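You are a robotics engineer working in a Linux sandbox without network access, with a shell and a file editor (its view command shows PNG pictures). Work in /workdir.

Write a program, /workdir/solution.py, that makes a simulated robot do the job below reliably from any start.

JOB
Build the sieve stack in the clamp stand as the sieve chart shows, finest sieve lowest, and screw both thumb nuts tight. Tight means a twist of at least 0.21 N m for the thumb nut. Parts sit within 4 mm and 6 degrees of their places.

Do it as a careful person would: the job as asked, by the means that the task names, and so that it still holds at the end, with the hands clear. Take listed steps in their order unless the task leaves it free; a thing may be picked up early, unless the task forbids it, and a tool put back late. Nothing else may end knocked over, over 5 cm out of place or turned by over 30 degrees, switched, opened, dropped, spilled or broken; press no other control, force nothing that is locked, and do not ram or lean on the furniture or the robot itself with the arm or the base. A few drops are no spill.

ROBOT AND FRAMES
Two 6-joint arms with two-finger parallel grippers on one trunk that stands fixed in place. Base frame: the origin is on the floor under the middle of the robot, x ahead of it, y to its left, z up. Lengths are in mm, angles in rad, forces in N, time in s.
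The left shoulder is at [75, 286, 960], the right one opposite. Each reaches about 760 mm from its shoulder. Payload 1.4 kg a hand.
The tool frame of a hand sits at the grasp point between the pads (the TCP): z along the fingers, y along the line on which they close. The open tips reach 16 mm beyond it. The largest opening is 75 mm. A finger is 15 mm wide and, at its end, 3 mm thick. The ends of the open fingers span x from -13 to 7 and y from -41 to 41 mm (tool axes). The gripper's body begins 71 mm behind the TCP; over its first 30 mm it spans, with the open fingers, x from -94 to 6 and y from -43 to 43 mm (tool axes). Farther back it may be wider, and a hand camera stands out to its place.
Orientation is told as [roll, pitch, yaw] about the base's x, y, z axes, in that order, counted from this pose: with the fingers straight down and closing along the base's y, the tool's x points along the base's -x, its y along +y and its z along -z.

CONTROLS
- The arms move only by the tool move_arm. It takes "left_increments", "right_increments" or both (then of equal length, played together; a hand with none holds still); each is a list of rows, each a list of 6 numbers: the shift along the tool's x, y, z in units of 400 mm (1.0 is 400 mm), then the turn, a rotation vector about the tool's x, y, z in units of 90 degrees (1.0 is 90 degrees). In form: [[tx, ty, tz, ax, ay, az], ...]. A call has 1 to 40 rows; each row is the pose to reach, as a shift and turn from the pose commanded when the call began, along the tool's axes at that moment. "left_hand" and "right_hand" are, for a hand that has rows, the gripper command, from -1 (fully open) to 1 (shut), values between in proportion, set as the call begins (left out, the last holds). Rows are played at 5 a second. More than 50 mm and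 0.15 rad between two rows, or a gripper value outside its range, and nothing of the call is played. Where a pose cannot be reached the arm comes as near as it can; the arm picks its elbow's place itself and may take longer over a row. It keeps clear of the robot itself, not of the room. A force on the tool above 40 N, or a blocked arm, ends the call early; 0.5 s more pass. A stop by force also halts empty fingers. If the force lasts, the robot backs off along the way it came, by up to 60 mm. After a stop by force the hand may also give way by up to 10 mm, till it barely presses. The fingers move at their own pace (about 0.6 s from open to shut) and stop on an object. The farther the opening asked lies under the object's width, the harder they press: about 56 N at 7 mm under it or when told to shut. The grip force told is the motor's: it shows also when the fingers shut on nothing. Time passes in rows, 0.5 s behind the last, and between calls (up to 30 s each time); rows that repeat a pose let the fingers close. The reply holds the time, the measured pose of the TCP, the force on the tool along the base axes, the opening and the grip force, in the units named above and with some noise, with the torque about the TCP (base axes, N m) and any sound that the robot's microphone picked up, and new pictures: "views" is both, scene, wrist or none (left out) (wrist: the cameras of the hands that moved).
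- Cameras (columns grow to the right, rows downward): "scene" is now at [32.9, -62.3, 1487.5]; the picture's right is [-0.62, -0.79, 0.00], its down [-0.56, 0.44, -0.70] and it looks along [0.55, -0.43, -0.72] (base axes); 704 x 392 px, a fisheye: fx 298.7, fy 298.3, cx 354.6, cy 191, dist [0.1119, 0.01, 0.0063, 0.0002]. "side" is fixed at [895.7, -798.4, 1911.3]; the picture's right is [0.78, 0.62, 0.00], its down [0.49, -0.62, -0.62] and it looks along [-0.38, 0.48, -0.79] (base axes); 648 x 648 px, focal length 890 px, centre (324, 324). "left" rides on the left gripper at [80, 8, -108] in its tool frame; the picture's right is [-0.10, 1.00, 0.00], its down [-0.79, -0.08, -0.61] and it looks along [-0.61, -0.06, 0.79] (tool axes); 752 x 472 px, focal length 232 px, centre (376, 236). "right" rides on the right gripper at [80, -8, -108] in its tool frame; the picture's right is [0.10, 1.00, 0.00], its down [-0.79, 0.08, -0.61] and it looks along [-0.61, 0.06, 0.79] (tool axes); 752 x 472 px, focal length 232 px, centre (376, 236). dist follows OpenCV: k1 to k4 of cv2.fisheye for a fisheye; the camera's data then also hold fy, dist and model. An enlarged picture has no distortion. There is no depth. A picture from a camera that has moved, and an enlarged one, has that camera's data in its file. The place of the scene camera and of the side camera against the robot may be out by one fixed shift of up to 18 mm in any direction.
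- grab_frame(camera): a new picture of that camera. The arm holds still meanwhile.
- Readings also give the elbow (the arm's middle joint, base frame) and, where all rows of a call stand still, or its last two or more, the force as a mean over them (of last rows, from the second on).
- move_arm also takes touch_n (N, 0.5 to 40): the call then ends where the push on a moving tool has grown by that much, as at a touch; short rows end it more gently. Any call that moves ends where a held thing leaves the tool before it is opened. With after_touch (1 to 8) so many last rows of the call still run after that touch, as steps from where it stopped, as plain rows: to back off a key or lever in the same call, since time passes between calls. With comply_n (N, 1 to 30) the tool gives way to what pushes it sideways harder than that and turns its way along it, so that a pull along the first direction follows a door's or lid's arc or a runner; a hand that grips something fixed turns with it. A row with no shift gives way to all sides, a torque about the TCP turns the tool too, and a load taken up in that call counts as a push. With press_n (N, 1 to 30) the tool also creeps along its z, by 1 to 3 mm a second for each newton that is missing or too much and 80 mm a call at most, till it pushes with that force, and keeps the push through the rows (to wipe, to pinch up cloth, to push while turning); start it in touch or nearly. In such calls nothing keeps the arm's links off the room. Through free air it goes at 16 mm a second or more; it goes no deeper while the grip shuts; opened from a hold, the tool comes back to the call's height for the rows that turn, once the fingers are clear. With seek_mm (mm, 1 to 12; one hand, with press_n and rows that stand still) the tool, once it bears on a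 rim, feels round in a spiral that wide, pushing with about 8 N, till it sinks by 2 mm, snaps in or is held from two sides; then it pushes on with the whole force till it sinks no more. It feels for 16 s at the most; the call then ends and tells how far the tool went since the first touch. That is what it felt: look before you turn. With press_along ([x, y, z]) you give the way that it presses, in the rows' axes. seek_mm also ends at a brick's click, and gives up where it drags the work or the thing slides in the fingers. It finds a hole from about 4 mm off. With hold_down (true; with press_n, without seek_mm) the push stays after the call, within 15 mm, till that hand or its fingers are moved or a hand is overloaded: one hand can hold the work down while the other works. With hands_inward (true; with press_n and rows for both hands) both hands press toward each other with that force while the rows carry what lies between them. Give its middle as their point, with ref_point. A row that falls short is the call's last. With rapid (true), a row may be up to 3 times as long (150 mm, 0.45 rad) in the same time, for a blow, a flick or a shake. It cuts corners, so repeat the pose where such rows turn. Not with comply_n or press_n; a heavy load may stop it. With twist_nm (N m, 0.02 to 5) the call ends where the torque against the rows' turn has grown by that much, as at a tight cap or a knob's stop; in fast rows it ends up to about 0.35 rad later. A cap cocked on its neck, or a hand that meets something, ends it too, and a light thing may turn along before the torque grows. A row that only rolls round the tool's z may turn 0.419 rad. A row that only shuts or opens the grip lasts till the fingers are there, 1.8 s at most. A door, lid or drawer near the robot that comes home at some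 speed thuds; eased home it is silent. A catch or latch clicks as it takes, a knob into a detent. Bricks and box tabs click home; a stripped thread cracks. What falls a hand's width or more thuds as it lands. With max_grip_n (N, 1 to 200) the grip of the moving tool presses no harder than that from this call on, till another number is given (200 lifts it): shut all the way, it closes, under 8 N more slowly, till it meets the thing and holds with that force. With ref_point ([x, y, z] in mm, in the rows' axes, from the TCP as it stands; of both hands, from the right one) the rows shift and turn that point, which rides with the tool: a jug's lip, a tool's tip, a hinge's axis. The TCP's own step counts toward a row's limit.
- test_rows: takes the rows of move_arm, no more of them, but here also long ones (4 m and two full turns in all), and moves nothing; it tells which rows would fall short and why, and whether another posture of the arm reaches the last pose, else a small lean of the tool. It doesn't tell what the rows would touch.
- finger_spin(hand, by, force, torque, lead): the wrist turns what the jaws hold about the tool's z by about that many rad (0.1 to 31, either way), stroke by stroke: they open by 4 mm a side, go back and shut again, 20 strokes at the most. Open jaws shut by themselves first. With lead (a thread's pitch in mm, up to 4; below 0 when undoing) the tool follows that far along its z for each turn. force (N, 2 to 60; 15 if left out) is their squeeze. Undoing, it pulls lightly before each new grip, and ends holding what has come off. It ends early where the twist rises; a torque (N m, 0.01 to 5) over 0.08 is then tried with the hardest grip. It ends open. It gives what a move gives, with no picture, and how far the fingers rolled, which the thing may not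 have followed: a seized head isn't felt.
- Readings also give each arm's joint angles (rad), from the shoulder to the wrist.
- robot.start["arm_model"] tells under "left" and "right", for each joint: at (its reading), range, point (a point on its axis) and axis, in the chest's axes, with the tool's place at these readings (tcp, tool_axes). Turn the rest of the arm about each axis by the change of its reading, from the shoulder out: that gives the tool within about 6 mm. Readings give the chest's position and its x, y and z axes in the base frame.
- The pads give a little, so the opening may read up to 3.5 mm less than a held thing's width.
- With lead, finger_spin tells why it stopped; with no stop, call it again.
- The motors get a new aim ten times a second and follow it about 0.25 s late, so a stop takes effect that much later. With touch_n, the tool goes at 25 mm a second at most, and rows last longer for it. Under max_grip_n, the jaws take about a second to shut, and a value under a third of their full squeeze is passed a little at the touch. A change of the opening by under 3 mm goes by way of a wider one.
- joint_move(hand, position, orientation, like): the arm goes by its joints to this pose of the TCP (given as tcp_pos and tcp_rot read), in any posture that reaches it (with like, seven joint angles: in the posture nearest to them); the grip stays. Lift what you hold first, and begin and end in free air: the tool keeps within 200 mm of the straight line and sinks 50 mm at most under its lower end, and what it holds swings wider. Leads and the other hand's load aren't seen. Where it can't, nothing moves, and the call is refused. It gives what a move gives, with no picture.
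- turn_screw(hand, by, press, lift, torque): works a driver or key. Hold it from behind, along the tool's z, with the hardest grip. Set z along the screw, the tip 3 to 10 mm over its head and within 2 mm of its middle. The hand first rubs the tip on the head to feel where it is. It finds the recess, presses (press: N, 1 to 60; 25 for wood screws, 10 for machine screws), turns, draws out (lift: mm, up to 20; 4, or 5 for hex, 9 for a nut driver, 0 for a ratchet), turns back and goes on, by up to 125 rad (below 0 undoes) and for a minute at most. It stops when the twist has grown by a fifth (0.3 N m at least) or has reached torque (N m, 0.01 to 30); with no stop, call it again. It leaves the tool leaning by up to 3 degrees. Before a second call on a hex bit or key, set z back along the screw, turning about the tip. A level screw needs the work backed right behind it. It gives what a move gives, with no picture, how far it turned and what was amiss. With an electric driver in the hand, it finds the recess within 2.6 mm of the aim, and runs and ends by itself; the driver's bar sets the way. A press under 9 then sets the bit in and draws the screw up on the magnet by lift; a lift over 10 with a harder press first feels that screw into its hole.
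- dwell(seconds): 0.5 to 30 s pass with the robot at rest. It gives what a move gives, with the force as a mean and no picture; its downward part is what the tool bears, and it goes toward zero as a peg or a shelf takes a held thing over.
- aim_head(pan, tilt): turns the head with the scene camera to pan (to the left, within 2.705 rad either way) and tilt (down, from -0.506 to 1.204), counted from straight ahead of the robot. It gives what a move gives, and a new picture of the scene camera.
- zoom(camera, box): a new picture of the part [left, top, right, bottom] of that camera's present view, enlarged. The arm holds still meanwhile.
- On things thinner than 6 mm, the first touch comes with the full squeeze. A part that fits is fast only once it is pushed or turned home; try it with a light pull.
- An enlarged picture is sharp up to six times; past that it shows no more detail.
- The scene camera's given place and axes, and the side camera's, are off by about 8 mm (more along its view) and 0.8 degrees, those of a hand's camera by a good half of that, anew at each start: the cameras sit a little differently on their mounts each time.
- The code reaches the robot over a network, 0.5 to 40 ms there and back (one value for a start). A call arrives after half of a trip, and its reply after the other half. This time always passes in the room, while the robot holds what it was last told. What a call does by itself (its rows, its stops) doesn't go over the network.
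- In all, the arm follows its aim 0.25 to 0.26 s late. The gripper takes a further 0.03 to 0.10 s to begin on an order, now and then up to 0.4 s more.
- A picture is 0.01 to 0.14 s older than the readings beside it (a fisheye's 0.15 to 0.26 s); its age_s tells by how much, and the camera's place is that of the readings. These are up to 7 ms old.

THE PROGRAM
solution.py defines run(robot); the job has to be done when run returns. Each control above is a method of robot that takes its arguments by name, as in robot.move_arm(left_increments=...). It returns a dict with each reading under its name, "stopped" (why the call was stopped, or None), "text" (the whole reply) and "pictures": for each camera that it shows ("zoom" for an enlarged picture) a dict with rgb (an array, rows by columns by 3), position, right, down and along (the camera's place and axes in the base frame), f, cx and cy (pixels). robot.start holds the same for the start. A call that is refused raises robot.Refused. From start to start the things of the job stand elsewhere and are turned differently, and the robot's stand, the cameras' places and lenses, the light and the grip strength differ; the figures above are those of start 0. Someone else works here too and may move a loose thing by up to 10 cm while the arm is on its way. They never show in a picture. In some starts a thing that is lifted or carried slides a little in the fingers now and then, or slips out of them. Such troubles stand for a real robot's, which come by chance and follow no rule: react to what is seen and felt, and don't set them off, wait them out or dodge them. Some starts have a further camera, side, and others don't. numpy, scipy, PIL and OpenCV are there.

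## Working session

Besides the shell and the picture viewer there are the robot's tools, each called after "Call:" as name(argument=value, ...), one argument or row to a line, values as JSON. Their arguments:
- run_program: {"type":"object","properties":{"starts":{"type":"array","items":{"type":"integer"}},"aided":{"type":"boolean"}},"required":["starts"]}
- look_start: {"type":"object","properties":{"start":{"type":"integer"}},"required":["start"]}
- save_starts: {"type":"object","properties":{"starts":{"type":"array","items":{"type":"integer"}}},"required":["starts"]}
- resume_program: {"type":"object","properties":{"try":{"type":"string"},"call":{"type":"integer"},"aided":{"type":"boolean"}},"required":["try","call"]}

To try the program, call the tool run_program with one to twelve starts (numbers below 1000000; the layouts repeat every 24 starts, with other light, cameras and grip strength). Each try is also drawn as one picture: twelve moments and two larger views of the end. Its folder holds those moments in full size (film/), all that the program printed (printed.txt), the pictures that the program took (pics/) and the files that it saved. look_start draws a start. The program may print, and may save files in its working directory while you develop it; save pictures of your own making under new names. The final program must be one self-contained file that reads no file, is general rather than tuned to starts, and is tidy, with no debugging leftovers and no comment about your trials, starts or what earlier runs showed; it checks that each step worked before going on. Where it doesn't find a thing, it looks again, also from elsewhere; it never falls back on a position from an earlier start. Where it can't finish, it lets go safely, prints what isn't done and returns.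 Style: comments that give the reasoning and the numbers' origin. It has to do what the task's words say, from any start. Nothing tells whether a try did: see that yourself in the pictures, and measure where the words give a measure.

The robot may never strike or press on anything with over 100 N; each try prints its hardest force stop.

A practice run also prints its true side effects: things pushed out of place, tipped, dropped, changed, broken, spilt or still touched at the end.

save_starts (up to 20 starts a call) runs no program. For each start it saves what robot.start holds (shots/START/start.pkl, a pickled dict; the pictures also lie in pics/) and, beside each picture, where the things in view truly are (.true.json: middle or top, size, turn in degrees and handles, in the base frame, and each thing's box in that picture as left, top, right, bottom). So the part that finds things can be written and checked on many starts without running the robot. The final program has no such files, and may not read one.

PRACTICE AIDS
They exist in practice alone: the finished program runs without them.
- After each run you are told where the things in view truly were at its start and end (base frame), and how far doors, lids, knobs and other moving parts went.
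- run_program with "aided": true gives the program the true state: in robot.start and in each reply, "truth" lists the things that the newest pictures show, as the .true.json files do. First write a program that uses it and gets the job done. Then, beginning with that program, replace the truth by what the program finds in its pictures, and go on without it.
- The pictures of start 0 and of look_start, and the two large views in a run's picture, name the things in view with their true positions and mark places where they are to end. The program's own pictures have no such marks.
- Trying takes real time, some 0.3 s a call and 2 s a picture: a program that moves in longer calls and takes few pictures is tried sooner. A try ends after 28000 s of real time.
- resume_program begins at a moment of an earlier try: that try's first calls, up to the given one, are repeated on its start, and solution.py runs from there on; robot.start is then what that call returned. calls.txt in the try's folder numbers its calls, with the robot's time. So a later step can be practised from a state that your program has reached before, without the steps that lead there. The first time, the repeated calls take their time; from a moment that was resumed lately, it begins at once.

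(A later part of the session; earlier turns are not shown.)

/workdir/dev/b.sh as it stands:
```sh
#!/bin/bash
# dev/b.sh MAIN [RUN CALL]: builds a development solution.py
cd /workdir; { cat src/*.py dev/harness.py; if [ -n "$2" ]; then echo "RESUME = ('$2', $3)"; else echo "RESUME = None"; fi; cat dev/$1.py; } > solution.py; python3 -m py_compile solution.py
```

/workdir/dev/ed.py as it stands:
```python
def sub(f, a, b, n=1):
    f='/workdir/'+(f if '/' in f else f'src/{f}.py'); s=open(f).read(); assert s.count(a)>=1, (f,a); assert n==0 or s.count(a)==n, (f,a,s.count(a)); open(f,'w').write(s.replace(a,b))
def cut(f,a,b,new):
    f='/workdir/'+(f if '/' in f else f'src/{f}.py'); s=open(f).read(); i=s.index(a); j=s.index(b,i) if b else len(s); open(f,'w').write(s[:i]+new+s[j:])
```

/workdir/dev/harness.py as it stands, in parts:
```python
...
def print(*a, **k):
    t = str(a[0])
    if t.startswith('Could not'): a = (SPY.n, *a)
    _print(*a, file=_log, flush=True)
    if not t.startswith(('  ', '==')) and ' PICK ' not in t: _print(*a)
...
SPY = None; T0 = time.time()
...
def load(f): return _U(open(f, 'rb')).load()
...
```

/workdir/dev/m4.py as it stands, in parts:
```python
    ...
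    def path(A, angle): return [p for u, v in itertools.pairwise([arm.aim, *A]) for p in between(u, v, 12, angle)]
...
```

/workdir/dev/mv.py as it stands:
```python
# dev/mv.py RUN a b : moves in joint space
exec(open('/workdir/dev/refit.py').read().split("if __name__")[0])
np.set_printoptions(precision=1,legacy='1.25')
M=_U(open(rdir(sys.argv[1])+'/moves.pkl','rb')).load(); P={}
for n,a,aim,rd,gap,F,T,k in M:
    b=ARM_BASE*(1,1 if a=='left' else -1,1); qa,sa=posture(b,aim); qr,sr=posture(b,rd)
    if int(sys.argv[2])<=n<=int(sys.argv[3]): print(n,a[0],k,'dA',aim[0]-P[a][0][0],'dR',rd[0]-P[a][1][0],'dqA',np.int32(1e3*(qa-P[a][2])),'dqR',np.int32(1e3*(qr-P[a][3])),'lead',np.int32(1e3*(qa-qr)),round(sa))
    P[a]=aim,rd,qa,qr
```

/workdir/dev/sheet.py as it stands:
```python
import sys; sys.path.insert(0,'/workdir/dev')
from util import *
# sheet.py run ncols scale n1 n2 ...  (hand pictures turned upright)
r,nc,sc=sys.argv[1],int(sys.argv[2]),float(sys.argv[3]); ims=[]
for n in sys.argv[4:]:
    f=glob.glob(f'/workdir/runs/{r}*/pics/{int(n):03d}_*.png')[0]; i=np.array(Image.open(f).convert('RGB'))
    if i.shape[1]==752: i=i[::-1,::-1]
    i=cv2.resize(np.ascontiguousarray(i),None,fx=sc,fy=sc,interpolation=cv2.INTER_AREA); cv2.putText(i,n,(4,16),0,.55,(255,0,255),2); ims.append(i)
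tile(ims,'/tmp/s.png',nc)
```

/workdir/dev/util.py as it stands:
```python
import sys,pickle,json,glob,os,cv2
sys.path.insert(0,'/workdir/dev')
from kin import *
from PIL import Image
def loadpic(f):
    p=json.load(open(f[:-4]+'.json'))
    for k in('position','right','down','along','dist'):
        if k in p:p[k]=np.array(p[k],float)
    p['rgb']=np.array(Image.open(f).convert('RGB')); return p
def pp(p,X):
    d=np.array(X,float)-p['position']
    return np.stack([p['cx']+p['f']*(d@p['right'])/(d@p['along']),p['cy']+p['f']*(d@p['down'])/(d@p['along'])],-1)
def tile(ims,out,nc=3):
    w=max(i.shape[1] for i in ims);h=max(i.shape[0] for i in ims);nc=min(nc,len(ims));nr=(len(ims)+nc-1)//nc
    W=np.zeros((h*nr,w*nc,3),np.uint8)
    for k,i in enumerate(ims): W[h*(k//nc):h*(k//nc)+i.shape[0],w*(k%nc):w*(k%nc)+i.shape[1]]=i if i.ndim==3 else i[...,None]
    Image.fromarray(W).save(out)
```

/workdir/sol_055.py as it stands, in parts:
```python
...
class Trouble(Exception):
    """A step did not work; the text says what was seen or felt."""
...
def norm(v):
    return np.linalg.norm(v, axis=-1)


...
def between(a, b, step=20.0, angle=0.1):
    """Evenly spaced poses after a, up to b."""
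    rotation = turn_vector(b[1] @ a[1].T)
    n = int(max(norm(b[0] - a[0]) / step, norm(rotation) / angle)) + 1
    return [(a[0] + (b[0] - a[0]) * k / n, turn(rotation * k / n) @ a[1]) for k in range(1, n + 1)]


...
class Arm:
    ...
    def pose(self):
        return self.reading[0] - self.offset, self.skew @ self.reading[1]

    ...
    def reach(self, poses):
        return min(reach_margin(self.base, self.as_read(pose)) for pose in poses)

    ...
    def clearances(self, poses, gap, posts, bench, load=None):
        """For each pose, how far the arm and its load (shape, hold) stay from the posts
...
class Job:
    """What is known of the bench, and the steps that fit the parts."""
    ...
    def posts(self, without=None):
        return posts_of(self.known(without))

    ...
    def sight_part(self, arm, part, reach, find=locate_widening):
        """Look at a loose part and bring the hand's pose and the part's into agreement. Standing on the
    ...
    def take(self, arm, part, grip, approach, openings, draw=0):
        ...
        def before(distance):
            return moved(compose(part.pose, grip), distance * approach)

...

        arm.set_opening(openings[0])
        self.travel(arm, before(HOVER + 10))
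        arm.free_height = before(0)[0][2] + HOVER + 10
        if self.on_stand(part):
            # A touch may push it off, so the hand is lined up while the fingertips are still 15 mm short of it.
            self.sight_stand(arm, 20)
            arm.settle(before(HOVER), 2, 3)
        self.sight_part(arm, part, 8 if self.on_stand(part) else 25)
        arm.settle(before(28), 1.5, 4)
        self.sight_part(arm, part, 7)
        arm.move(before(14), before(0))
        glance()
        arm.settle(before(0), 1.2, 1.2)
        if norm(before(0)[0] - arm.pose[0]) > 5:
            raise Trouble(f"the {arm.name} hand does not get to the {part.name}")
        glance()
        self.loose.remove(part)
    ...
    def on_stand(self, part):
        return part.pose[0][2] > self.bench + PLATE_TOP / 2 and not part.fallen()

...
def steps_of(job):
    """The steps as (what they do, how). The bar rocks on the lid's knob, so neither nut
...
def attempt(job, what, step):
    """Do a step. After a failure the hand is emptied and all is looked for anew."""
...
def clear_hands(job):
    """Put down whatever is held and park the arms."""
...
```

Call:
run_program(
  starts=[274,275,276,277,278,279,280,281,282,283],
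)

```text
start 274: the program ran to its end; ended at 2134 s after 1118 calls; force stops 0; side effects: none; picture: runs/057_start274/film.png
truly, at the start (base frame, mm): sieve pan middle [606.0, 137.0, 790.0], turned -94.0 degrees; test sieve middle [441.0, 163.0, 790.0], turned -88.0 degrees; test sieve middle [564.0, -275.0, 790.0], turned 14.0 degrees; test sieve middle [580.0, 219.0, 790.0], turned -78.0 degrees; test sieve middle [447.0, 38.0, 790.0], turned -84.0 degrees; test sieve middle [565.0, -131.0, 790.0], turned -115.0 degrees; test sieve middle [460.0, 250.0, 790.0], turned -155.0 degrees; sieve lid middle [457.0, -224.0, 786.0], turned -104.0 degrees; clamp bar middle [415.0, -82.0, 781.0], turned -93.0 degrees; spacer sleeve middle [407.0, 105.0, 783.0], turned 99.0 degrees; spacer sleeve middle [593.0, -200.0, 783.0], turned -146.0 degrees; thumb nut middle [421.0, -310.0, 782.0], turned 42.0 degrees; thumb nut middle [468.0, -116.0, 782.0], turned 166.0 degrees; clamp stand middle [565.0, 10.0, 898.0], turned -90.0 degrees
truly, at the end (base frame, mm): sieve pan middle [563.0, 10.0, 804.0], turned -82.0 degrees; test sieve middle [562.0, 10.0, 828.0], turned -81.0 degrees; test sieve middle [562.0, 10.0, 852.0], turned 21.0 degrees; test sieve middle [562.0, 9.0, 875.0], turned -83.0 degrees; test sieve middle [562.0, 10.0, 899.0], turned -64.0 degrees; test sieve middle [562.0, 11.0, 923.0], turned -132.0 degrees; test sieve middle [562.0, 11.0, 947.0], turned -172.0 degrees; sieve lid middle [561.0, 10.0, 967.0], turned -96.0 degrees; clamp bar middle [563.0, 11.0, 984.0], turned -96.0 degrees; spacer sleeve middle [568.0, 68.0, 997.0], turned 95.0 degrees; spacer sleeve middle [557.0, -47.0, 998.0], turned -137.0 degrees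; thumb nut middle [558.0, -47.0, 1014.0], turned 66.0 degrees; thumb nut middle [568.0, 69.0, 1013.0], turned -145.0 degrees
truly, parts that move: low spot switch turns from -18 (shut) to 18 (open) degrees: 18 at the start, 18 to 18 on the way, 18 at the end; light bar switch turns from -18 (shut) to 18 (open) degrees: 18 at the start, 18 to 18 on the way, 18 at the end
A nut is tight at 0.76 N m.
A nut is tight at 0.57 N m.
The stack is built and both nuts are tight.

start 275: the program ran to its end; ended at 2273 s after 1172 calls; force stops 0; side effects: none; picture: runs/057_start275/film.png
truly, at the start (base frame, mm): sieve pan middle [470.0, 90.0, 790.0], turned 114.0 degrees; test sieve middle [385.0, 97.0, 790.0], turned -99.0 degrees; test sieve middle [521.0, -321.0, 790.0], turned -77.0 degrees; test sieve middle [541.0, 180.0, 790.0], turned -85.0 degrees; test sieve middle [421.0, -18.0, 790.0], turned -93.0 degrees; test sieve middle [520.0, -177.0, 790.0], turned -90.0 degrees; test sieve middle [459.0, 196.0, 790.0], turned 169.0 degrees; sieve lid middle [385.0, -268.0, 786.0], turned -91.0 degrees; clamp bar middle [361.0, -144.0, 781.0], turned -90.0 degrees; spacer sleeve middle [317.0, 133.0, 783.0], turned 116.0 degrees; spacer sleeve middle [409.0, -342.0, 783.0], turned -50.0 degrees; thumb nut middle [424.0, -205.0, 782.0], turned -111.0 degrees; thumb nut middle [450.0, -266.0, 782.0], turned 76.0 degrees; clamp stand middle [515.0, -40.0, 898.0], turned -90.0 degrees; sieve chart middle [638.0, -151.0, 803.0], turned -92.0 degrees
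truly, at the end (base frame, mm): sieve pan middle [510.0, -41.0, 804.0], turned 128.0 degrees; test sieve middle [509.0, -42.0, 828.0], turned -83.0 degrees; test sieve middle [509.0, -42.0, 852.0], turned -79.0 degrees; test sieve middle [509.0, -42.0, 875.0], turned -88.0 degrees; test sieve middle [509.0, -43.0, 899.0], turned -131.0 degrees; test sieve middle [509.0, -43.0, 923.0], turned -103.0 degrees; test sieve middle [509.0, -43.0, 947.0], turned 161.0 degrees; sieve lid middle [509.0, -43.0, 967.0], turned -79.0 degrees; clamp bar middle [509.0, -42.0, 984.0], turned 82.0 degrees; spacer sleeve middle [517.0, 16.0, 998.0], turned 108.0 degrees; spacer sleeve middle [502.0, -99.0, 999.0], turned -29.0 degrees; thumb nut middle [516.0, 16.0, 1013.0], turned -3.0 degrees; thumb nut middle [502.0, -100.0, 1014.0], turned 88.0 degrees
truly, parts that move: low spot switch turns from -18 (shut) to 18 (open) degrees: 18 at the start, 18 to 18 on the way, 18 at the end; light bar switch turns from -18 (shut) to 18 (open) degrees: 18 at the start, 18 to 18 on the way, 18 at the end; high spot switch turns from -18 (shut) to 18 (open) degrees: 18 at the start, 18 to 18 on the way, 18 at the end
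A nut is tight at 0.76 N m.
A nut is tight at 0.58 N m.
The stack is built and both nuts are tight.

start 276: the program ran to its end; ended at 2176 s after 1111 calls; force stops 0; side effects: none; picture: runs/057_start276/film.png
truly, at the start (base frame, mm): sieve pan middle [612.0, 142.0, 790.0], turned 13.0 degrees; test sieve middle [434.0, 155.0, 790.0], turned 7.0 degrees; test sieve middle [620.0, -215.0, 790.0], turned -90.0 degrees; test sieve middle [613.0, 230.0, 790.0], turned -71.0 degrees; test sieve middle [482.0, 56.0, 790.0], turned -77.0 degrees; test sieve middle [612.0, -139.0, 790.0], turned -95.0 degrees; test sieve middle [523.0, 216.0, 790.0], turned -6.0 degrees; sieve lid middle [489.0, -216.0, 786.0], turned -81.0 degrees; clamp bar middle [501.0, -71.0, 781.0], turned -58.0 degrees; spacer sleeve middle [416.0, -137.0, 783.0], turned 138.0 degrees; spacer sleeve middle [540.0, 133.0, 783.0], turned -2.0 degrees; thumb nut middle [557.0, -237.0, 782.0], turned -125.0 degrees; thumb nut middle [542.0, -318.0, 782.0], turned -118.0 degrees
truly, at the end (base frame, mm): sieve pan middle [611.0, 9.0, 804.0], turned 14.0 degrees; test sieve middle [612.0, 9.0, 828.0], turned 15.0 degrees; test sieve middle [611.0, 9.0, 852.0], turned -101.0 degrees; test sieve middle [611.0, 9.0, 875.0], turned -79.0 degrees; test sieve middle [610.0, 9.0, 899.0], turned -60.0 degrees; test sieve middle [610.0, 10.0, 923.0], turned -97.0 degrees; test sieve middle [610.0, 10.0, 947.0], turned -18.0 degrees; sieve lid middle [610.0, 10.0, 967.0], turned -60.0 degrees; clamp bar middle [611.0, 9.0, 984.0], turned -95.0 degrees; spacer sleeve middle [607.0, -48.0, 998.0], turned 139.0 degrees; spacer sleeve middle [617.0, 67.0, 998.0], turned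 -12.0 degrees; thumb nut middle [616.0, 67.0, 1013.0], turned 1.0 degrees; thumb nut middle [607.0, -49.0, 1014.0], turned -95.0 degrees
truly, parts that move: low spot switch turns from -18 (shut) to 18 (open) degrees: 18 at the start, 18 to 18 on the way, 18 at the end; light bar switch turns from -18 (shut) to 18 (open) degrees: 18 at the start, 18 to 18 on the way, 18 at the end
Could not fit the bar: the bar does not lie in the fingers as it was taken.
A nut is tight at 0.57 N m.
A nut is tight at 0.63 N m.
The stack is built and both nuts are tight.

start 277: the program ran to its end; ended at 2167 s after 1123 calls; force stops 0; side effects: none; picture: runs/057_start277/film.png
truly, at the start (base frame, mm): sieve pan middle [493.0, 47.0, 790.0], turned -96.0 degrees; test sieve middle [405.0, 48.0, 790.0], turned -87.0 degrees; test sieve middle [476.0, -316.0, 790.0], turned -86.0 degrees; test sieve middle [475.0, 136.0, 790.0], turned -98.0 degrees; test sieve middle [328.0, -40.0, 790.0], turned -101.0 degrees; test sieve middle [446.0, -221.0, 790.0], turned -79.0 degrees; test sieve middle [347.0, 140.0, 790.0], turned -92.0 degrees; sieve lid middle [409.0, -451.0, 786.0], turned 53.0 degrees; clamp bar middle [311.0, -196.0, 781.0], turned -94.0 degrees; spacer sleeve middle [370.0, -115.0, 783.0], turned 1.0 degrees; spacer sleeve middle [406.0, -358.0, 783.0], turned 84.0 degrees; thumb nut middle [340.0, -332.0, 782.0], turned 86.0 degrees; thumb nut middle [317.0, -386.0, 782.0], turned -33.0 degrees; clamp stand middle [465.0, -90.0, 898.0], turned -90.0 degrees; sieve chart middle [593.0, -179.0, 803.0], turned -91.0 degrees
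truly, at the end (base frame, mm): sieve pan middle [457.0, -90.0, 804.0], turned -94.0 degrees; test sieve middle [457.0, -90.0, 828.0], turned -67.0 degrees; test sieve middle [457.0, -90.0, 852.0], turned -86.0 degrees; test sieve middle [457.0, -90.0, 875.0], turned -95.0 degrees; test sieve middle [457.0, -89.0, 899.0], turned -144.0 degrees; test sieve middle [457.0, -89.0, 923.0], turned -90.0 degrees; test sieve middle [457.0, -89.0, 947.0], turned -84.0 degrees; sieve lid middle [457.0, -89.0, 967.0], turned 89.0 degrees; clamp bar middle [456.0, -89.0, 984.0], turned 81.0 degrees; spacer sleeve middle [466.0, -32.0, 998.0], turned 0.0 degrees; spacer sleeve middle [447.0, -146.0, 999.0], turned 103.0 degrees; thumb nut middle [448.0, -147.0, 1014.0], turned 102.0 degrees; thumb nut middle [465.0, -32.0, 1013.0], turned 107.0 degrees
truly, parts that move: low spot switch turns from -18 (shut) to 18 (open) degrees: 18 at the start, 18 to 18 on the way, 18 at the end; light bar switch turns from -18 (shut) to 18 (open) degrees: 18 at the start, 18 to 18 on the way, 18 at the end
A nut is tight at 0.47 N m.
A nut is tight at 0.58 N m.
The stack is built and both nuts are tight.

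start 278: the program ran to its end; ended at 2146 s after 1102 calls; force stops 0; side effects: none; picture: runs/057_start278/film.png
truly, at the start (base frame, mm): sieve pan middle [532.0, -2.0, 790.0], turned -95.0 degrees; test sieve middle [415.0, 4.0, 790.0], turned -1.0 degrees; test sieve middle [518.0, -492.0, 790.0], turned 66.0 degrees; test sieve middle [542.0, 82.0, 790.0], turned -90.0 degrees; test sieve middle [399.0, -82.0, 790.0], turned 178.0 degrees; test sieve middle [514.0, -274.0, 790.0], turned 7.0 degrees; test sieve middle [456.0, 92.0, 790.0], turned -80.0 degrees; sieve lid middle [417.0, -402.0, 786.0], turned -179.0 degrees; clamp bar middle [359.0, -236.0, 781.0], turned -92.0 degrees; spacer sleeve middle [344.0, -358.0, 783.0], turned 90.0 degrees; spacer sleeve middle [420.0, -204.0, 783.0], turned -84.0 degrees; thumb nut middle [350.0, 1.0, 782.0], turned 127.0 degrees; thumb nut middle [414.0, -320.0, 782.0], turned -49.0 degrees; clamp stand middle [515.0, -140.0, 898.0], turned -90.0 degrees; sieve chart middle [640.0, -265.0, 803.0], turned -90.0 degrees
truly, at the end (base frame, mm): sieve pan middle [515.0, -139.0, 804.0], turned -105.0 degrees; test sieve middle [515.0, -139.0, 828.0], turned -32.0 degrees; test sieve middle [514.0, -140.0, 852.0], turned 101.0 degrees; test sieve middle [514.0, -140.0, 875.0], turned -122.0 degrees; test sieve middle [514.0, -141.0, 899.0], turned 158.0 degrees; test sieve middle [514.0, -141.0, 923.0], turned 12.0 degrees; test sieve middle [514.0, -141.0, 947.0], turned -104.0 degrees; sieve lid middle [514.0, -141.0, 967.0], turned -144.0 degrees; clamp bar middle [515.0, -139.0, 984.0], turned 89.0 degrees; spacer sleeve middle [514.0, -197.0, 998.0], turned 120.0 degrees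; spacer sleeve middle [516.0, -81.0, 997.0], turned -77.0 degrees; thumb nut middle [515.0, -81.0, 1013.0], turned 147.0 degrees; thumb nut middle [514.0, -197.0, 1014.0], turned -33.0 degrees
truly, parts that move: low spot switch turns from -18 (shut) to 18 (open) degrees: 18 at the start, 18 to 18 on the way, 18 at the end; light bar switch turns from -18 (shut) to 18 (open) degrees: 18 at the start, 18 to 18 on the way, 18 at the end; high spot switch turns from -18 (shut) to 18 (open) degrees: 18 at the start, 18 to 18 on the way, 18 at the end
Could not fit the 0.25 mm sieve: the 0.25 mm sieve is not where it was seen before.
A nut is tight at 0.59 N m.
A nut is tight at 0.51 N m.
The stack is built and both nuts are tight.

start 279: the program ran to its end; ended at 2252 s after 1131 calls; force stops 0; side effects: none; picture: runs/057_start279/film.png
truly, at the start (base frame, mm): sieve pan middle [540.0, 145.0, 790.0], turned -114.0 degrees; test sieve middle [426.0, 145.0, 790.0], turned 0.0 degrees; test sieve middle [560.0, -215.0, 790.0], turned -7.0 degrees; test sieve middle [568.0, 228.0, 790.0], turned -91.0 degrees; test sieve middle [419.0, 63.0, 790.0], turned -101.0 degrees; test sieve middle [572.0, -120.0, 790.0], turned -94.0 degrees; test sieve middle [443.0, 224.0, 790.0], turned -101.0 degrees; sieve lid middle [466.0, -335.0, 786.0], turned -59.0 degrees; clamp bar middle [441.0, -111.0, 781.0], turned -95.0 degrees; spacer sleeve middle [514.0, -99.0, 783.0], turned -95.0 degrees; spacer sleeve middle [385.0, -242.0, 783.0], turned -114.0 degrees; thumb nut middle [461.0, -238.0, 782.0], turned -156.0 degrees; thumb nut middle [541.0, -351.0, 782.0], turned -84.0 degrees; clamp stand middle [565.0, 10.0, 898.0], turned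 -90.0 degrees; sieve chart middle [682.0, -126.0, 803.0], turned -89.0 degrees
truly, at the end (base frame, mm): sieve pan middle [562.0, 7.0, 804.0], turned -111.0 degrees; test sieve middle [563.0, 7.0, 828.0], turned 5.0 degrees; test sieve middle [562.0, 7.0, 852.0], turned -25.0 degrees; test sieve middle [562.0, 7.0, 875.0], turned -98.0 degrees; test sieve middle [562.0, 7.0, 899.0], turned -85.0 degrees; test sieve middle [561.0, 7.0, 923.0], turned -108.0 degrees; test sieve middle [561.0, 6.0, 947.0], turned -113.0 degrees; sieve lid middle [560.0, 6.0, 967.0], turned -36.0 degrees; clamp bar middle [563.0, 7.0, 984.0], turned -98.0 degrees; spacer sleeve middle [570.0, 65.0, 997.0], turned -90.0 degrees; spacer sleeve middle [555.0, -50.0, 998.0], turned -106.0 degrees; thumb nut middle [570.0, 65.0, 1013.0], turned -70.0 degrees; thumb nut middle [556.0, -51.0, 1014.0], turned -58.0 degrees
truly, parts that move: low spot switch turns from -18 (shut) to 18 (open) degrees: 18 at the start, 18 to 18 on the way, 18 at the end; light bar switch turns from -18 (shut) to 18 (open) degrees: 18 at the start, 18 to 18 on the way, 18 at the end; high spot switch turns from -18 (shut) to 18 (open) degrees: 18 at the start, 18 to 18 on the way, 18 at the end
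Could not fit the bar: the right hand has lost its hold.
A nut is tight at 0.61 N m.
A nut is tight at 0.51 N m.
The stack is built and both nuts are tight.

start 280: the program ran to its end; ended at 2045 s after 1029 calls; force stops 0; side effects: none; picture: runs/057_start280/film.png
truly, at the start (base frame, mm): sieve pan middle [513.0, 50.0, 790.0], turned 10.0 degrees; test sieve middle [406.0, 45.0, 790.0], turned -94.0 degrees; test sieve middle [538.0, -348.0, 790.0], turned -2.0 degrees; test sieve middle [525.0, 143.0, 790.0], turned 35.0 degrees; test sieve middle [403.0, -35.0, 790.0], turned -102.0 degrees; test sieve middle [445.0, -231.0, 790.0], turned -100.0 degrees; test sieve middle [418.0, 145.0, 790.0], turned -89.0 degrees; sieve lid middle [375.0, -412.0, 786.0], turned 113.0 degrees; clamp bar middle [363.0, -168.0, 781.0], turned -84.0 degrees; spacer sleeve middle [331.0, 59.0, 783.0], turned 30.0 degrees; spacer sleeve middle [476.0, -335.0, 783.0], turned 133.0 degrees; thumb nut middle [516.0, -242.0, 782.0], turned -89.0 degrees; thumb nut middle [336.0, -308.0, 782.0], turned -27.0 degrees
truly, at the end (base frame, mm): sieve pan middle [512.0, -90.0, 804.0], turned 18.0 degrees; test sieve middle [512.0, -90.0, 828.0], turned -136.0 degrees; test sieve middle [511.0, -90.0, 852.0], turned 2.0 degrees; test sieve middle [511.0, -90.0, 875.0], turned 38.0 degrees; test sieve middle [512.0, -90.0, 899.0], turned -134.0 degrees; test sieve middle [512.0, -90.0, 923.0], turned -99.0 degrees; test sieve middle [512.0, -90.0, 947.0], turned -126.0 degrees; sieve lid middle [512.0, -90.0, 967.0], turned 153.0 degrees; clamp bar middle [512.0, -90.0, 984.0], turned 86.0 degrees; spacer sleeve middle [516.0, -32.0, 998.0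], turned 0.0 degrees; spacer sleeve middle [508.0, -147.0, 999.0], turned 152.0 degrees; thumb nut middle [516.0, -32.0, 1013.0], turned 28.0 degrees; thumb nut middle [508.0, -148.0, 1014.0], turned -9.0 degrees
truly, parts that move: low spot switch turns from -18 (shut) to 18 (open) degrees: 18 at the start, 18 to 18 on the way, 18 at the end; high spot switch turns from -18 (shut) to 18 (open) degrees: 18 at the start, 18 to 18 on the way, 18 at the end; light bar switch turns from -18 (shut) to 18 (open) degrees: 18 at the start, 18 to 18 on the way, 18 at the end
A nut is tight at 0.85 N m.
A nut is tight at 0.79 N m.
The stack is built and both nuts are tight.

start 281: the program ran to its end; ended at 2066 s after 1041 calls; force stops 0; side effects: none; picture: runs/057_start281/film.png
truly, at the start (base frame, mm): sieve pan middle [576.0, 152.0, 790.0], turned -94.0 degrees; test sieve middle [445.0, 141.0, 790.0], turned -100.0 degrees; test sieve middle [574.0, -192.0, 790.0], turned -87.0 degrees; test sieve middle [556.0, 240.0, 790.0], turned -86.0 degrees; test sieve middle [415.0, 19.0, 790.0], turned 156.0 degrees; test sieve middle [433.0, -94.0, 790.0], turned 111.0 degrees; test sieve middle [461.0, 238.0, 790.0], turned -53.0 degrees; sieve lid middle [438.0, -217.0, 786.0], turned -78.0 degrees; clamp bar middle [506.0, -154.0, 781.0], turned -93.0 degrees; spacer sleeve middle [513.0, 162.0, 783.0], turned -54.0 degrees; spacer sleeve middle [527.0, -263.0, 783.0], turned 160.0 degrees; thumb nut middle [537.0, -315.0, 782.0], turned 100.0 degrees; thumb nut middle [477.0, -313.0, 782.0], turned -114.0 degrees; clamp stand middle [565.0, 10.0, 898.0], turned -90.0 degrees
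truly, at the end (base frame, mm): sieve pan middle [563.0, 8.0, 804.0], turned -94.0 degrees; test sieve middle [563.0, 8.0, 828.0], turned -92.0 degrees; test sieve middle [563.0, 8.0, 852.0], turned -98.0 degrees; test sieve middle [562.0, 8.0, 875.0], turned -97.0 degrees; test sieve middle [563.0, 8.0, 899.0], turned -178.0 degrees; test sieve middle [563.0, 8.0, 923.0], turned 85.0 degrees; test sieve middle [562.0, 7.0, 947.0], turned -64.0 degrees; sieve lid middle [562.0, 7.0, 967.0], turned -74.0 degrees; clamp bar middle [563.0, 10.0, 984.0], turned -96.0 degrees; spacer sleeve middle [569.0, 67.0, 998.0], turned -70.0 degrees; spacer sleeve middle [557.0, -49.0, 998.0], turned 174.0 degrees; thumb nut middle [557.0, -49.0, 1014.0], turned 123.0 degrees; thumb nut middle [568.0, 67.0, 1013.0], turned 38.0 degrees
truly, parts that move: low spot switch turns from -18 (shut) to 18 (open) degrees: 18 at the start, 18 to 18 on the way, 18 at the end; light bar switch turns from -18 (shut) to 18 (open) degrees: 18 at the start, 18 to 18 on the way, 18 at the end
Could not fit the bar: the bar is not where it was seen before.
A nut is tight at 0.47 N m.
A nut is tight at 0.48 N m.
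The stack is built and both nuts are tight.

start 282: the program ran to its end; ended at 1653 s after 221 calls; force stops 0; side effects: none; picture: runs/057_start282/film.png
truly, at the start (base frame, mm): sieve pan middle [562.0, 47.0, 790.0], turned -84.0 degrees; test sieve middle [435.0, 47.0, 790.0], turned -99.0 degrees; test sieve middle [575.0, -328.0, 790.0], turned -91.0 degrees; test sieve middle [569.0, 129.0, 790.0], turned -87.0 degrees; test sieve middle [431.0, -70.0, 790.0], turned -121.0 degrees; test sieve middle [566.0, -240.0, 790.0], turned -99.0 degrees; test sieve middle [415.0, 127.0, 790.0], turned -89.0 degrees; sieve lid middle [451.0, -424.0, 786.0], turned 93.0 degrees; clamp bar middle [440.0, -226.0, 781.0], turned 176.0 degrees; spacer sleeve middle [502.0, -350.0, 783.0], turned -127.0 degrees; spacer sleeve middle [502.0, -113.0, 783.0], turned 83.0 degrees; thumb nut middle [403.0, -344.0, 782.0], turned 81.0 degrees; thumb nut middle [497.0, 37.0, 782.0], turned 92.0 degrees; clamp stand middle [565.0, -90.0, 898.0], turned -90.0 degrees; sieve chart middle [682.0, -198.0, 803.0], turned -91.0 degrees
truly, at the end (base frame, mm): sieve pan middle [626.0, 40.0, 790.0], turned -77.0 degrees; test sieve middle [435.0, 47.0, 790.0], turned -99.0 degrees; test sieve middle [575.0, -328.0, 790.0], turned -91.0 degrees; test sieve middle [569.0, 129.0, 790.0], turned -87.0 degrees; test sieve middle [396.0, -84.0, 790.0], turned -143.0 degrees; test sieve middle [566.0, -240.0, 790.0], turned -99.0 degrees; test sieve middle [415.0, 127.0, 790.0], turned -89.0 degrees; sieve lid middle [451.0, -424.0, 786.0], turned 93.0 degrees; clamp bar middle [429.0, -251.0, 781.0], turned 153.0 degrees; spacer sleeve middle [502.0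, -350.0, 783.0], turned -127.0 degrees; spacer sleeve middle [461.0, -139.0, 783.0], turned 45.0 degrees; thumb nut middle [403.0, -344.0, 782.0], turned 81.0 degrees; thumb nut middle [497.0, 37.0, 782.0], turned 92.0 degrees; clamp stand middle [462.0, -206.0, 902.0], turned -6.0 degrees
truly, parts that move: low spot switch turns from -18 (shut) to 18 (open) degrees: 18 at the start, 18 to 18 on the way, 18 at the end
Could not fit the pan: the right hand does not get to the pan.
Could not fit the pan: the left hand's camera does not find the stand from any side.
Could not fit the pan: the left hand's camera does not find the stand from any side.
Could not fit the pan: the left hand's camera does not find the stand from any side.
Could not fit the pan: the left hand's camera does not find the stand from any side.
Could not fit the pan: the left hand's camera does not find the stand from any side.
Could not fit the pan: the left hand's camera does not find the stand from any side.
Could not fit the pan: the left hand's camera does not find the stand from any side.
Could not fit the pan: the left hand's camera does not find the stand from any side.
Could not fit the pan: the left hand's camera does not find the stand from any side.
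Not done: fit the pan, fit the 0.125 mm sieve, fit the 0.25 mm sieve, fit the 0.5 mm sieve, fit the 1 mm sieve, fit the 2 mm sieve, fit the 4 mm sieve, fit the lid, fit the bar, fit the sleeve, fit the sleeve, fit the nut, fit the nut, run the right nut down, find the stand again, screw the left nut tight, find the stand again, screw the right nut tight, look the finished stack over.

start 283: the program ran to its end; ended at 2039 s after 1014 calls; force stops 0; side effects: none; picture: runs/057_start283/film.png
truly, at the start (base frame, mm): sieve pan middle [558.0, 4.0, 790.0], turned -93.0 degrees; test sieve middle [442.0, -5.0, 790.0], turned 15.0 degrees; test sieve middle [477.0, -354.0, 790.0], turned -90.0 degrees; test sieve middle [519.0, 96.0, 790.0], turned -75.0 degrees; test sieve middle [381.0, -93.0, 790.0], turned -84.0 degrees; test sieve middle [481.0, -270.0, 790.0], turned -88.0 degrees; test sieve middle [361.0, 82.0, 790.0], turned -166.0 degrees; sieve lid middle [372.0, -394.0, 786.0], turned -54.0 degrees; clamp bar middle [350.0, -213.0, 781.0], turned -94.0 degrees; spacer sleeve middle [436.0, -197.0, 783.0], turned 179.0 degrees; spacer sleeve middle [547.0, -472.0, 783.0], turned -99.0 degrees; thumb nut middle [443.0, 69.0, 782.0], turned -142.0 degrees; thumb nut middle [500.0, -453.0, 782.0], turned -92.0 degrees
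truly, at the end (base frame, mm): sieve pan middle [509.0, -141.0, 804.0], turned -97.0 degrees; test sieve middle [509.0, -141.0, 828.0], turned -20.0 degrees; test sieve middle [509.0, -142.0, 852.0], turned -79.0 degrees; test sieve middle [508.0, -142.0, 875.0], turned -117.0 degrees; test sieve middle [509.0, -141.0, 899.0], turned -122.0 degrees; test sieve middle [509.0, -141.0, 923.0], turned -91.0 degrees; test sieve middle [509.0, -142.0, 947.0], turned 149.0 degrees; sieve lid middle [509.0, -142.0, 967.0], turned -24.0 degrees; clamp bar middle [508.0, -140.0, 984.0], turned 83.0 degrees; spacer sleeve middle [515.0, -83.0, 997.0], turned 178.0 degrees; spacer sleeve middle [501.0, -198.0, 998.0], turned -81.0 degrees; thumb nut middle [515.0, -83.0, 1013.0], turned -110.0 degrees; thumb nut middle [502.0, -198.0, 1014.0], turned -64.0 degrees
truly, parts that move: low spot switch turns from -18 (shut) to 18 (open) degrees: 18 at the start, 18 to 18 on the way, 18 at the end; light bar switch turns from -18 (shut) to 18 (open) degrees: 18 at the start, 18 to 18 on the way, 18 at the end; high spot switch turns from -18 (shut) to 18 (open) degrees: 18 at the start, 18 to 18 on the way, 18 at the end
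A nut is tight at 0.57 N m.
A nut is tight at 0.65 N m.
The stack is built and both nuts are tight.
```

View /workdir/runs/057_start282/film.png

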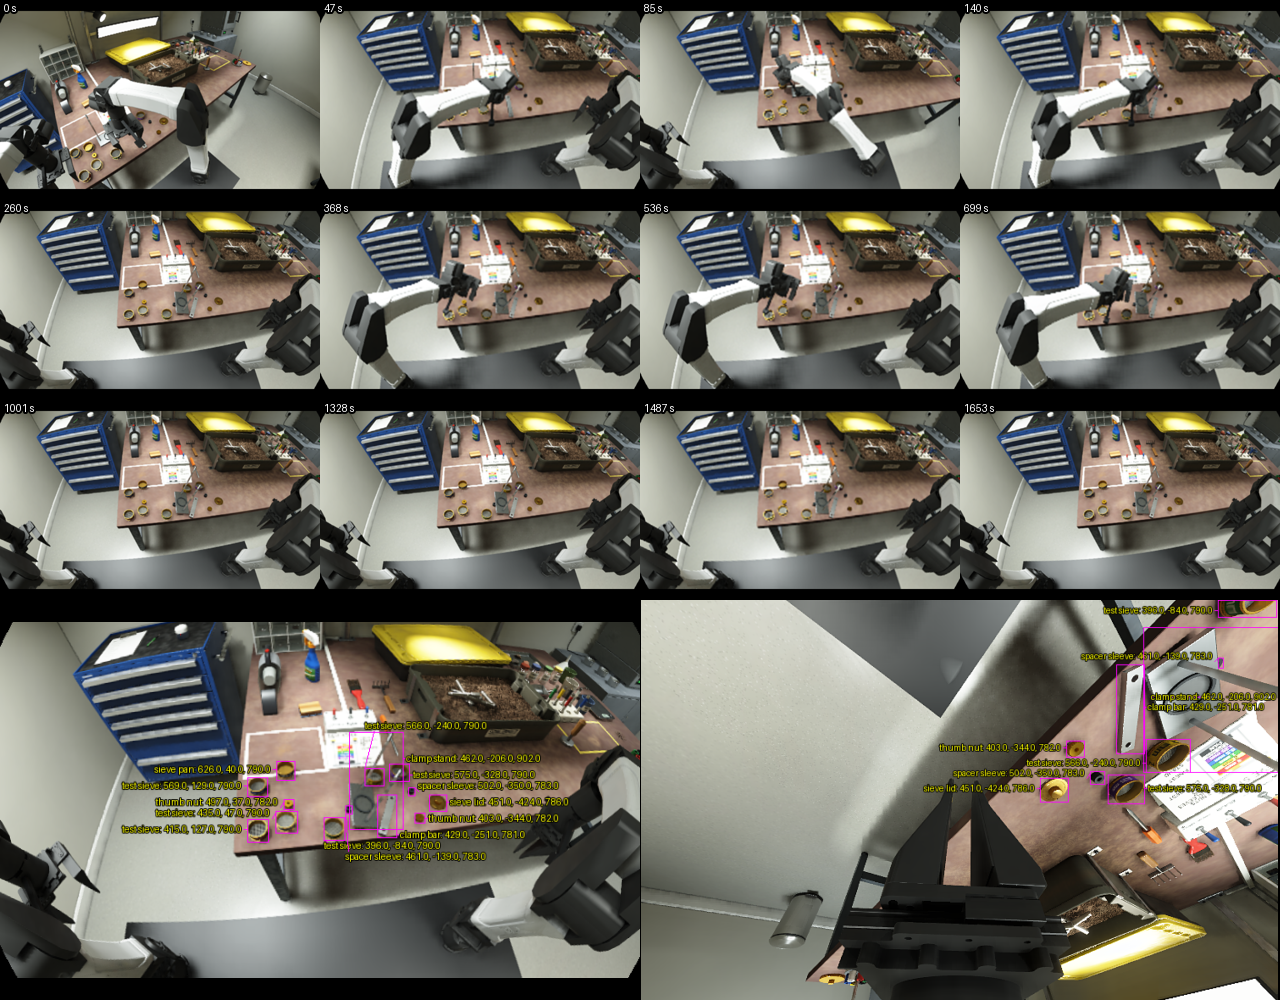

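```bash
cd /workdir; md5sum solution.py; cat /tmp/sheet.py /tmp/mv.py; sed -n 22,62p runs/057_start282/calls.txt | cut -c1-220; ls runs/057_start282/pics | grep png | sed -n 14,36p | tr '\n' ' '
```

```text
a34040348a49ce405323e1b75e0f6719  solution.py
import sys,glob,os
from PIL import Image,ImageDraw
run=sys.argv[1]; nc=int(sys.argv[2]); sz=int(sys.argv[3]); a,b=int(sys.argv[4]),int(sys.argv[5])
fs=sorted(glob.glob(f'runs/{run}/pics/*.png'),key=lambda f:int(os.path.basename(f).split('_')[0]))
fs=[f for f in fs if a<=int(os.path.basename(f).split('_')[0])<=b]
nr=(len(fs)+nc-1)//nc
S=Image.new('RGB',(nc*sz,nr*sz))
for i,f in enumerate(fs):
    im=Image.open(f).convert('RGB'); im.thumbnail((sz,sz)); ImageDraw.Draw(im).text((3,3),os.path.basename(f)[:-4],fill=(255,0,0))
    S.paste(im,((i%nc)*sz,(i//nc)*sz))
S.save('/tmp/s.png'); print(len(fs))
import sys,pickle; sys.path.insert(0,'/tmp/new')
from solution import *
np.set_printoptions(precision=1,suppress=True,linewidth=200)
M=pickle.load(open(f'runs/{sys.argv[1]}/moves.pkl','rb'))
for n,a,aim,rd,gap,F,T,x in M:
    if int(sys.argv[2])<=n<=int(sys.argv[3]):
        b=ARM_BASE*(1,1 if a=='left' else -1,1)
        print(n,a[0],rd[0],'aim-rd',aim[0]-rd[0],turn_vector(aim[1]@rd[1].T)/DEG,'hd',round(heading(rd[1])/DEG,1),gap,F,x,np.round(posture(b,rd)[0],2).tolist(),round(posture(b,rd)[1]))
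22 69.6 s zoom
23 78.8 s move_arm
24 82.5 s move_arm
25 82.5 s zoom
26 85.3 s move_arm
27 86.3 s move_arm
28 87.4 s move_arm
29 88.3 s move_arm
30 88.4 s zoom
31 90.1 s move_arm
32 90.1 s zoom
33 91.2 s move_arm
34 92.1 s move_arm
35 93.0 s move_arm
36 94.0 s move_arm
37 95.7 s move_arm
38 96.7 s move_arm
39 104.1 s move_arm
40 105.0 s move_arm
41 106.0 s move_arm
42 107.0 s aim_head
43 107.0 s zoom
44 107.1 s zoom
45 107.1 s zoom
46 107.2 s zoom
47 107.2 s zoom
48 107.3 s zoom
49 107.3 s zoom
50 107.3 s zoom
51 118.8 s move_arm
52 118.8 s zoom
53 139.9 s zoom
54 161.4 s move_arm
55 161.4 s zoom
56 184.4 s zoom
57 206.9 s move_arm
58 206.9 s zoom
59 229.7 s zoom
60 257.7 s move_arm
61 258.6 s move_arm
62 259.6 s aim_head
015_zoom.png 018_zoom.png 019_zoom.png 023_zoom.png 027_zoom.png 028_zoom.png 033_zoom.png 039_zoom.png 041_zoom.png 054_scene.png 055_zoom.png 056_zoom.png 057_zoom.png 058_zoom.png 059_zoom.png 060_zoom.png 061_zoom.png 062_zoom.png 065_zoom.png 066_zoom.png 070_zoom.png 071_zoom.png 075_zoom.png 
```

```bash
cd /workdir; python3 /tmp/sheet.py 057_start282 5 380 5 62; ls runs/057_start282/film; python3 - <<'EOF'
import json,glob
for n in ('027','028','033','039','041'):
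    p=json.load(open(f'/workdir/runs/057_start282/pics/{n}_zoom.json')); print(n,[round(x) for x in p['position']],[round(x,2) for x in p['along']])
EOF
```

```text
26
00_0s.png
01_47s.png
02_85s.png
03_140s.png
04_260s.png
05_368s.png
06_536s.png
07_699s.png
08_1001s.png
09_1328s.png
10_1487s.png
11_1653s.png
027 [286, -99, 947] [1.0, 0.06, -0.05]
028 [287, -98, 948] [1.0, 0.06, -0.04]
033 [453, -20, 883] [0.79, 0.6, -0.13]
039 [521, -28, 857] [0.79, 0.6, -0.11]
041 [524, -29, 832] [0.8, 0.6, -0.09]
```

View /tmp/s.png

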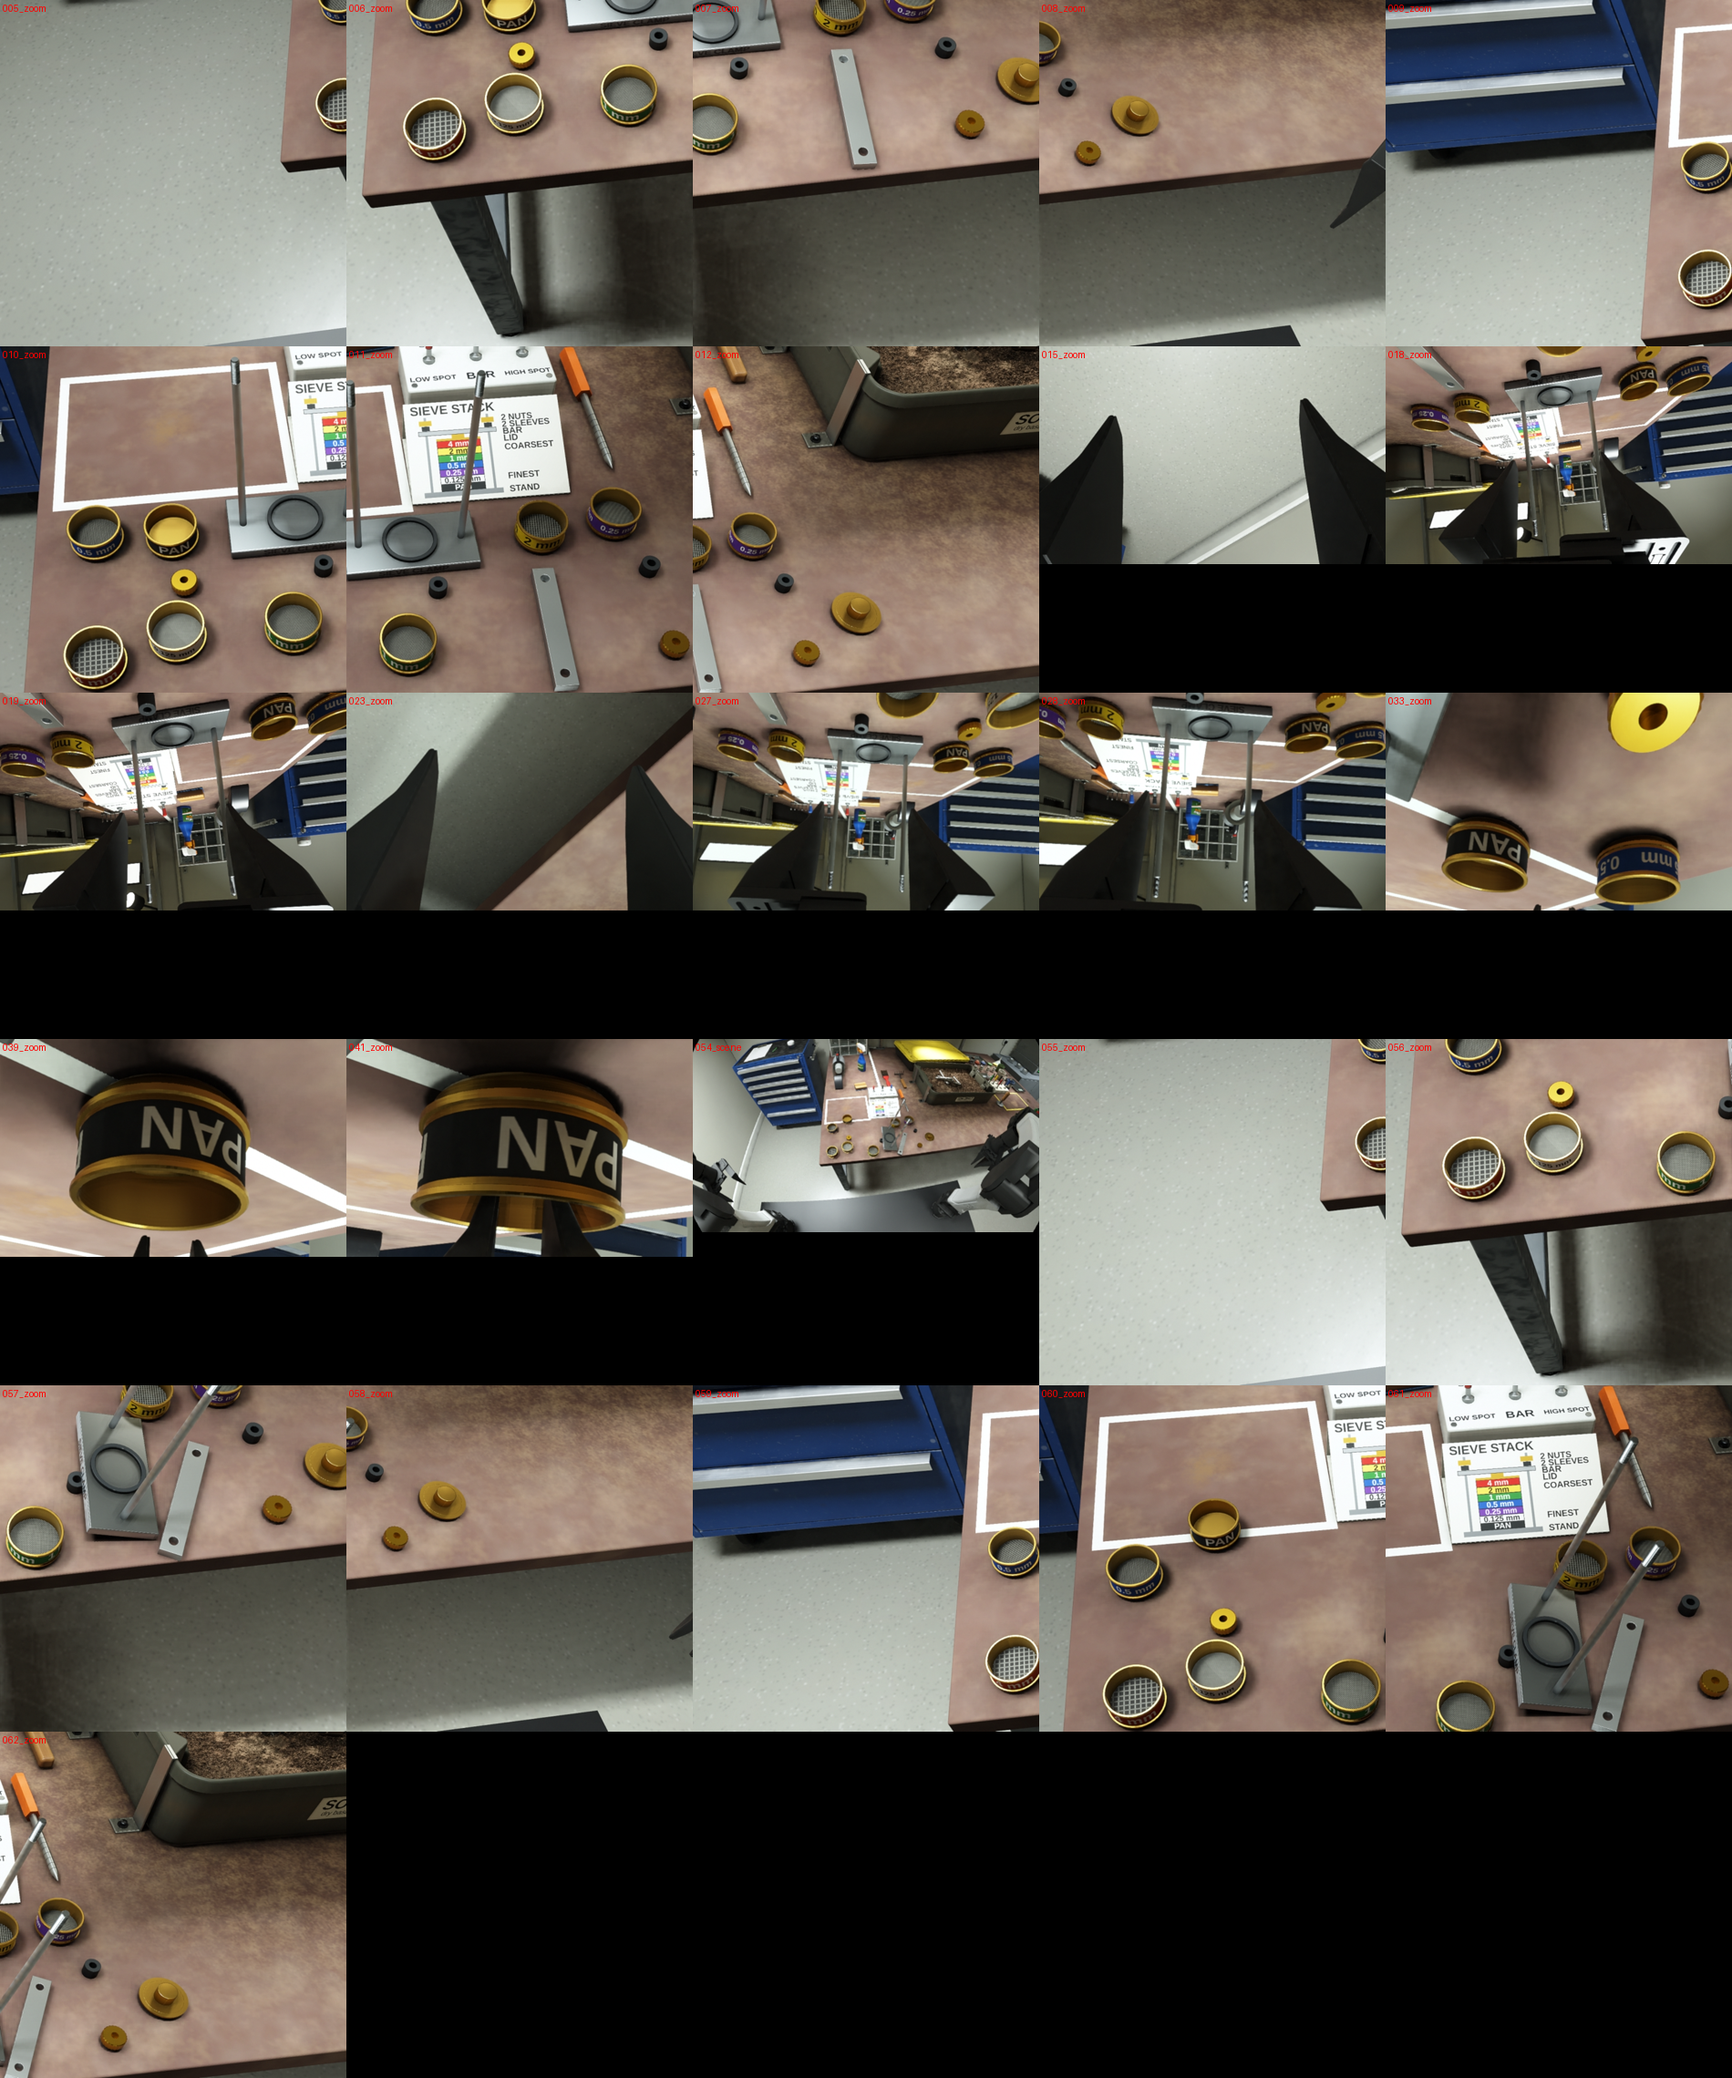

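```bash
cd /workdir; export OMP_NUM_THREADS=1 OPENBLAS_NUM_THREADS=1
cat > /tmp/e2.py <<'EOF'
import sys; sys.path.insert(0,'dev')
from ed import *
sub('g_job','''        self.sight_part(arm, part, 8 if self.on_stand(part) else 25)
''','''        planned = part.pose[0]
        self.sight_part(arm, part, 8 if self.on_stand(part) else 25)
        # The grip was planned to pass the rods by about 15 mm, which says nothing for a part that has moved farther.
        if norm(part.pose[0] - planned) > 15:
            way = [*between(arm.pose, before(28), 8), before(0)]
            if arm.clearances(way, arm.gap, self.posts(part), self.bench).min() < 2 or arm.reach(way) < 0:
                raise Trouble(f"the {part.name} has been moved to where the planned grip does not fit")
''')
EOF
python3 /tmp/e2.py; awk 'length>120{print FILENAME": "FNR}' src/*.py; cat src/*.py > sol_058.py; diff sol_055.py sol_058.py
cat > dev/m13.py <<'EOF'
import time as _t
TRIES = 3
def main(job):
    SPY.start = dict(SPY.start, pictures={n: SPY.grab_frame(camera=n)['pictures'][n] for n in ('left', 'right')})
    job = Job(SPY); t0 = _t.time()
    for what, step in steps_of(job)[:3]:
        ok = attempt(job, what, step); print(what, ok, SPY.n)
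        if not ok or _t.time() - t0 > 240: break
    clear_hands(job)
EOF
dev/b.sh m13
```

```text
1573a1574
>         planned = part.pose[0]
1574a1576,1580
>         # The grip was planned to pass the rods by about 15 mm, which says nothing for a part that has moved farther.
>         if norm(part.pose[0] - planned) > 15:
>             way = [*between(arm.pose, before(28), 8), before(0)]
>             if arm.clearances(way, arm.gap, self.posts(part), self.bench).min() < 2 or arm.reach(way) < 0:
>                 raise Trouble(f"the {part.name} has been moved to where the planned grip does not fit")
```

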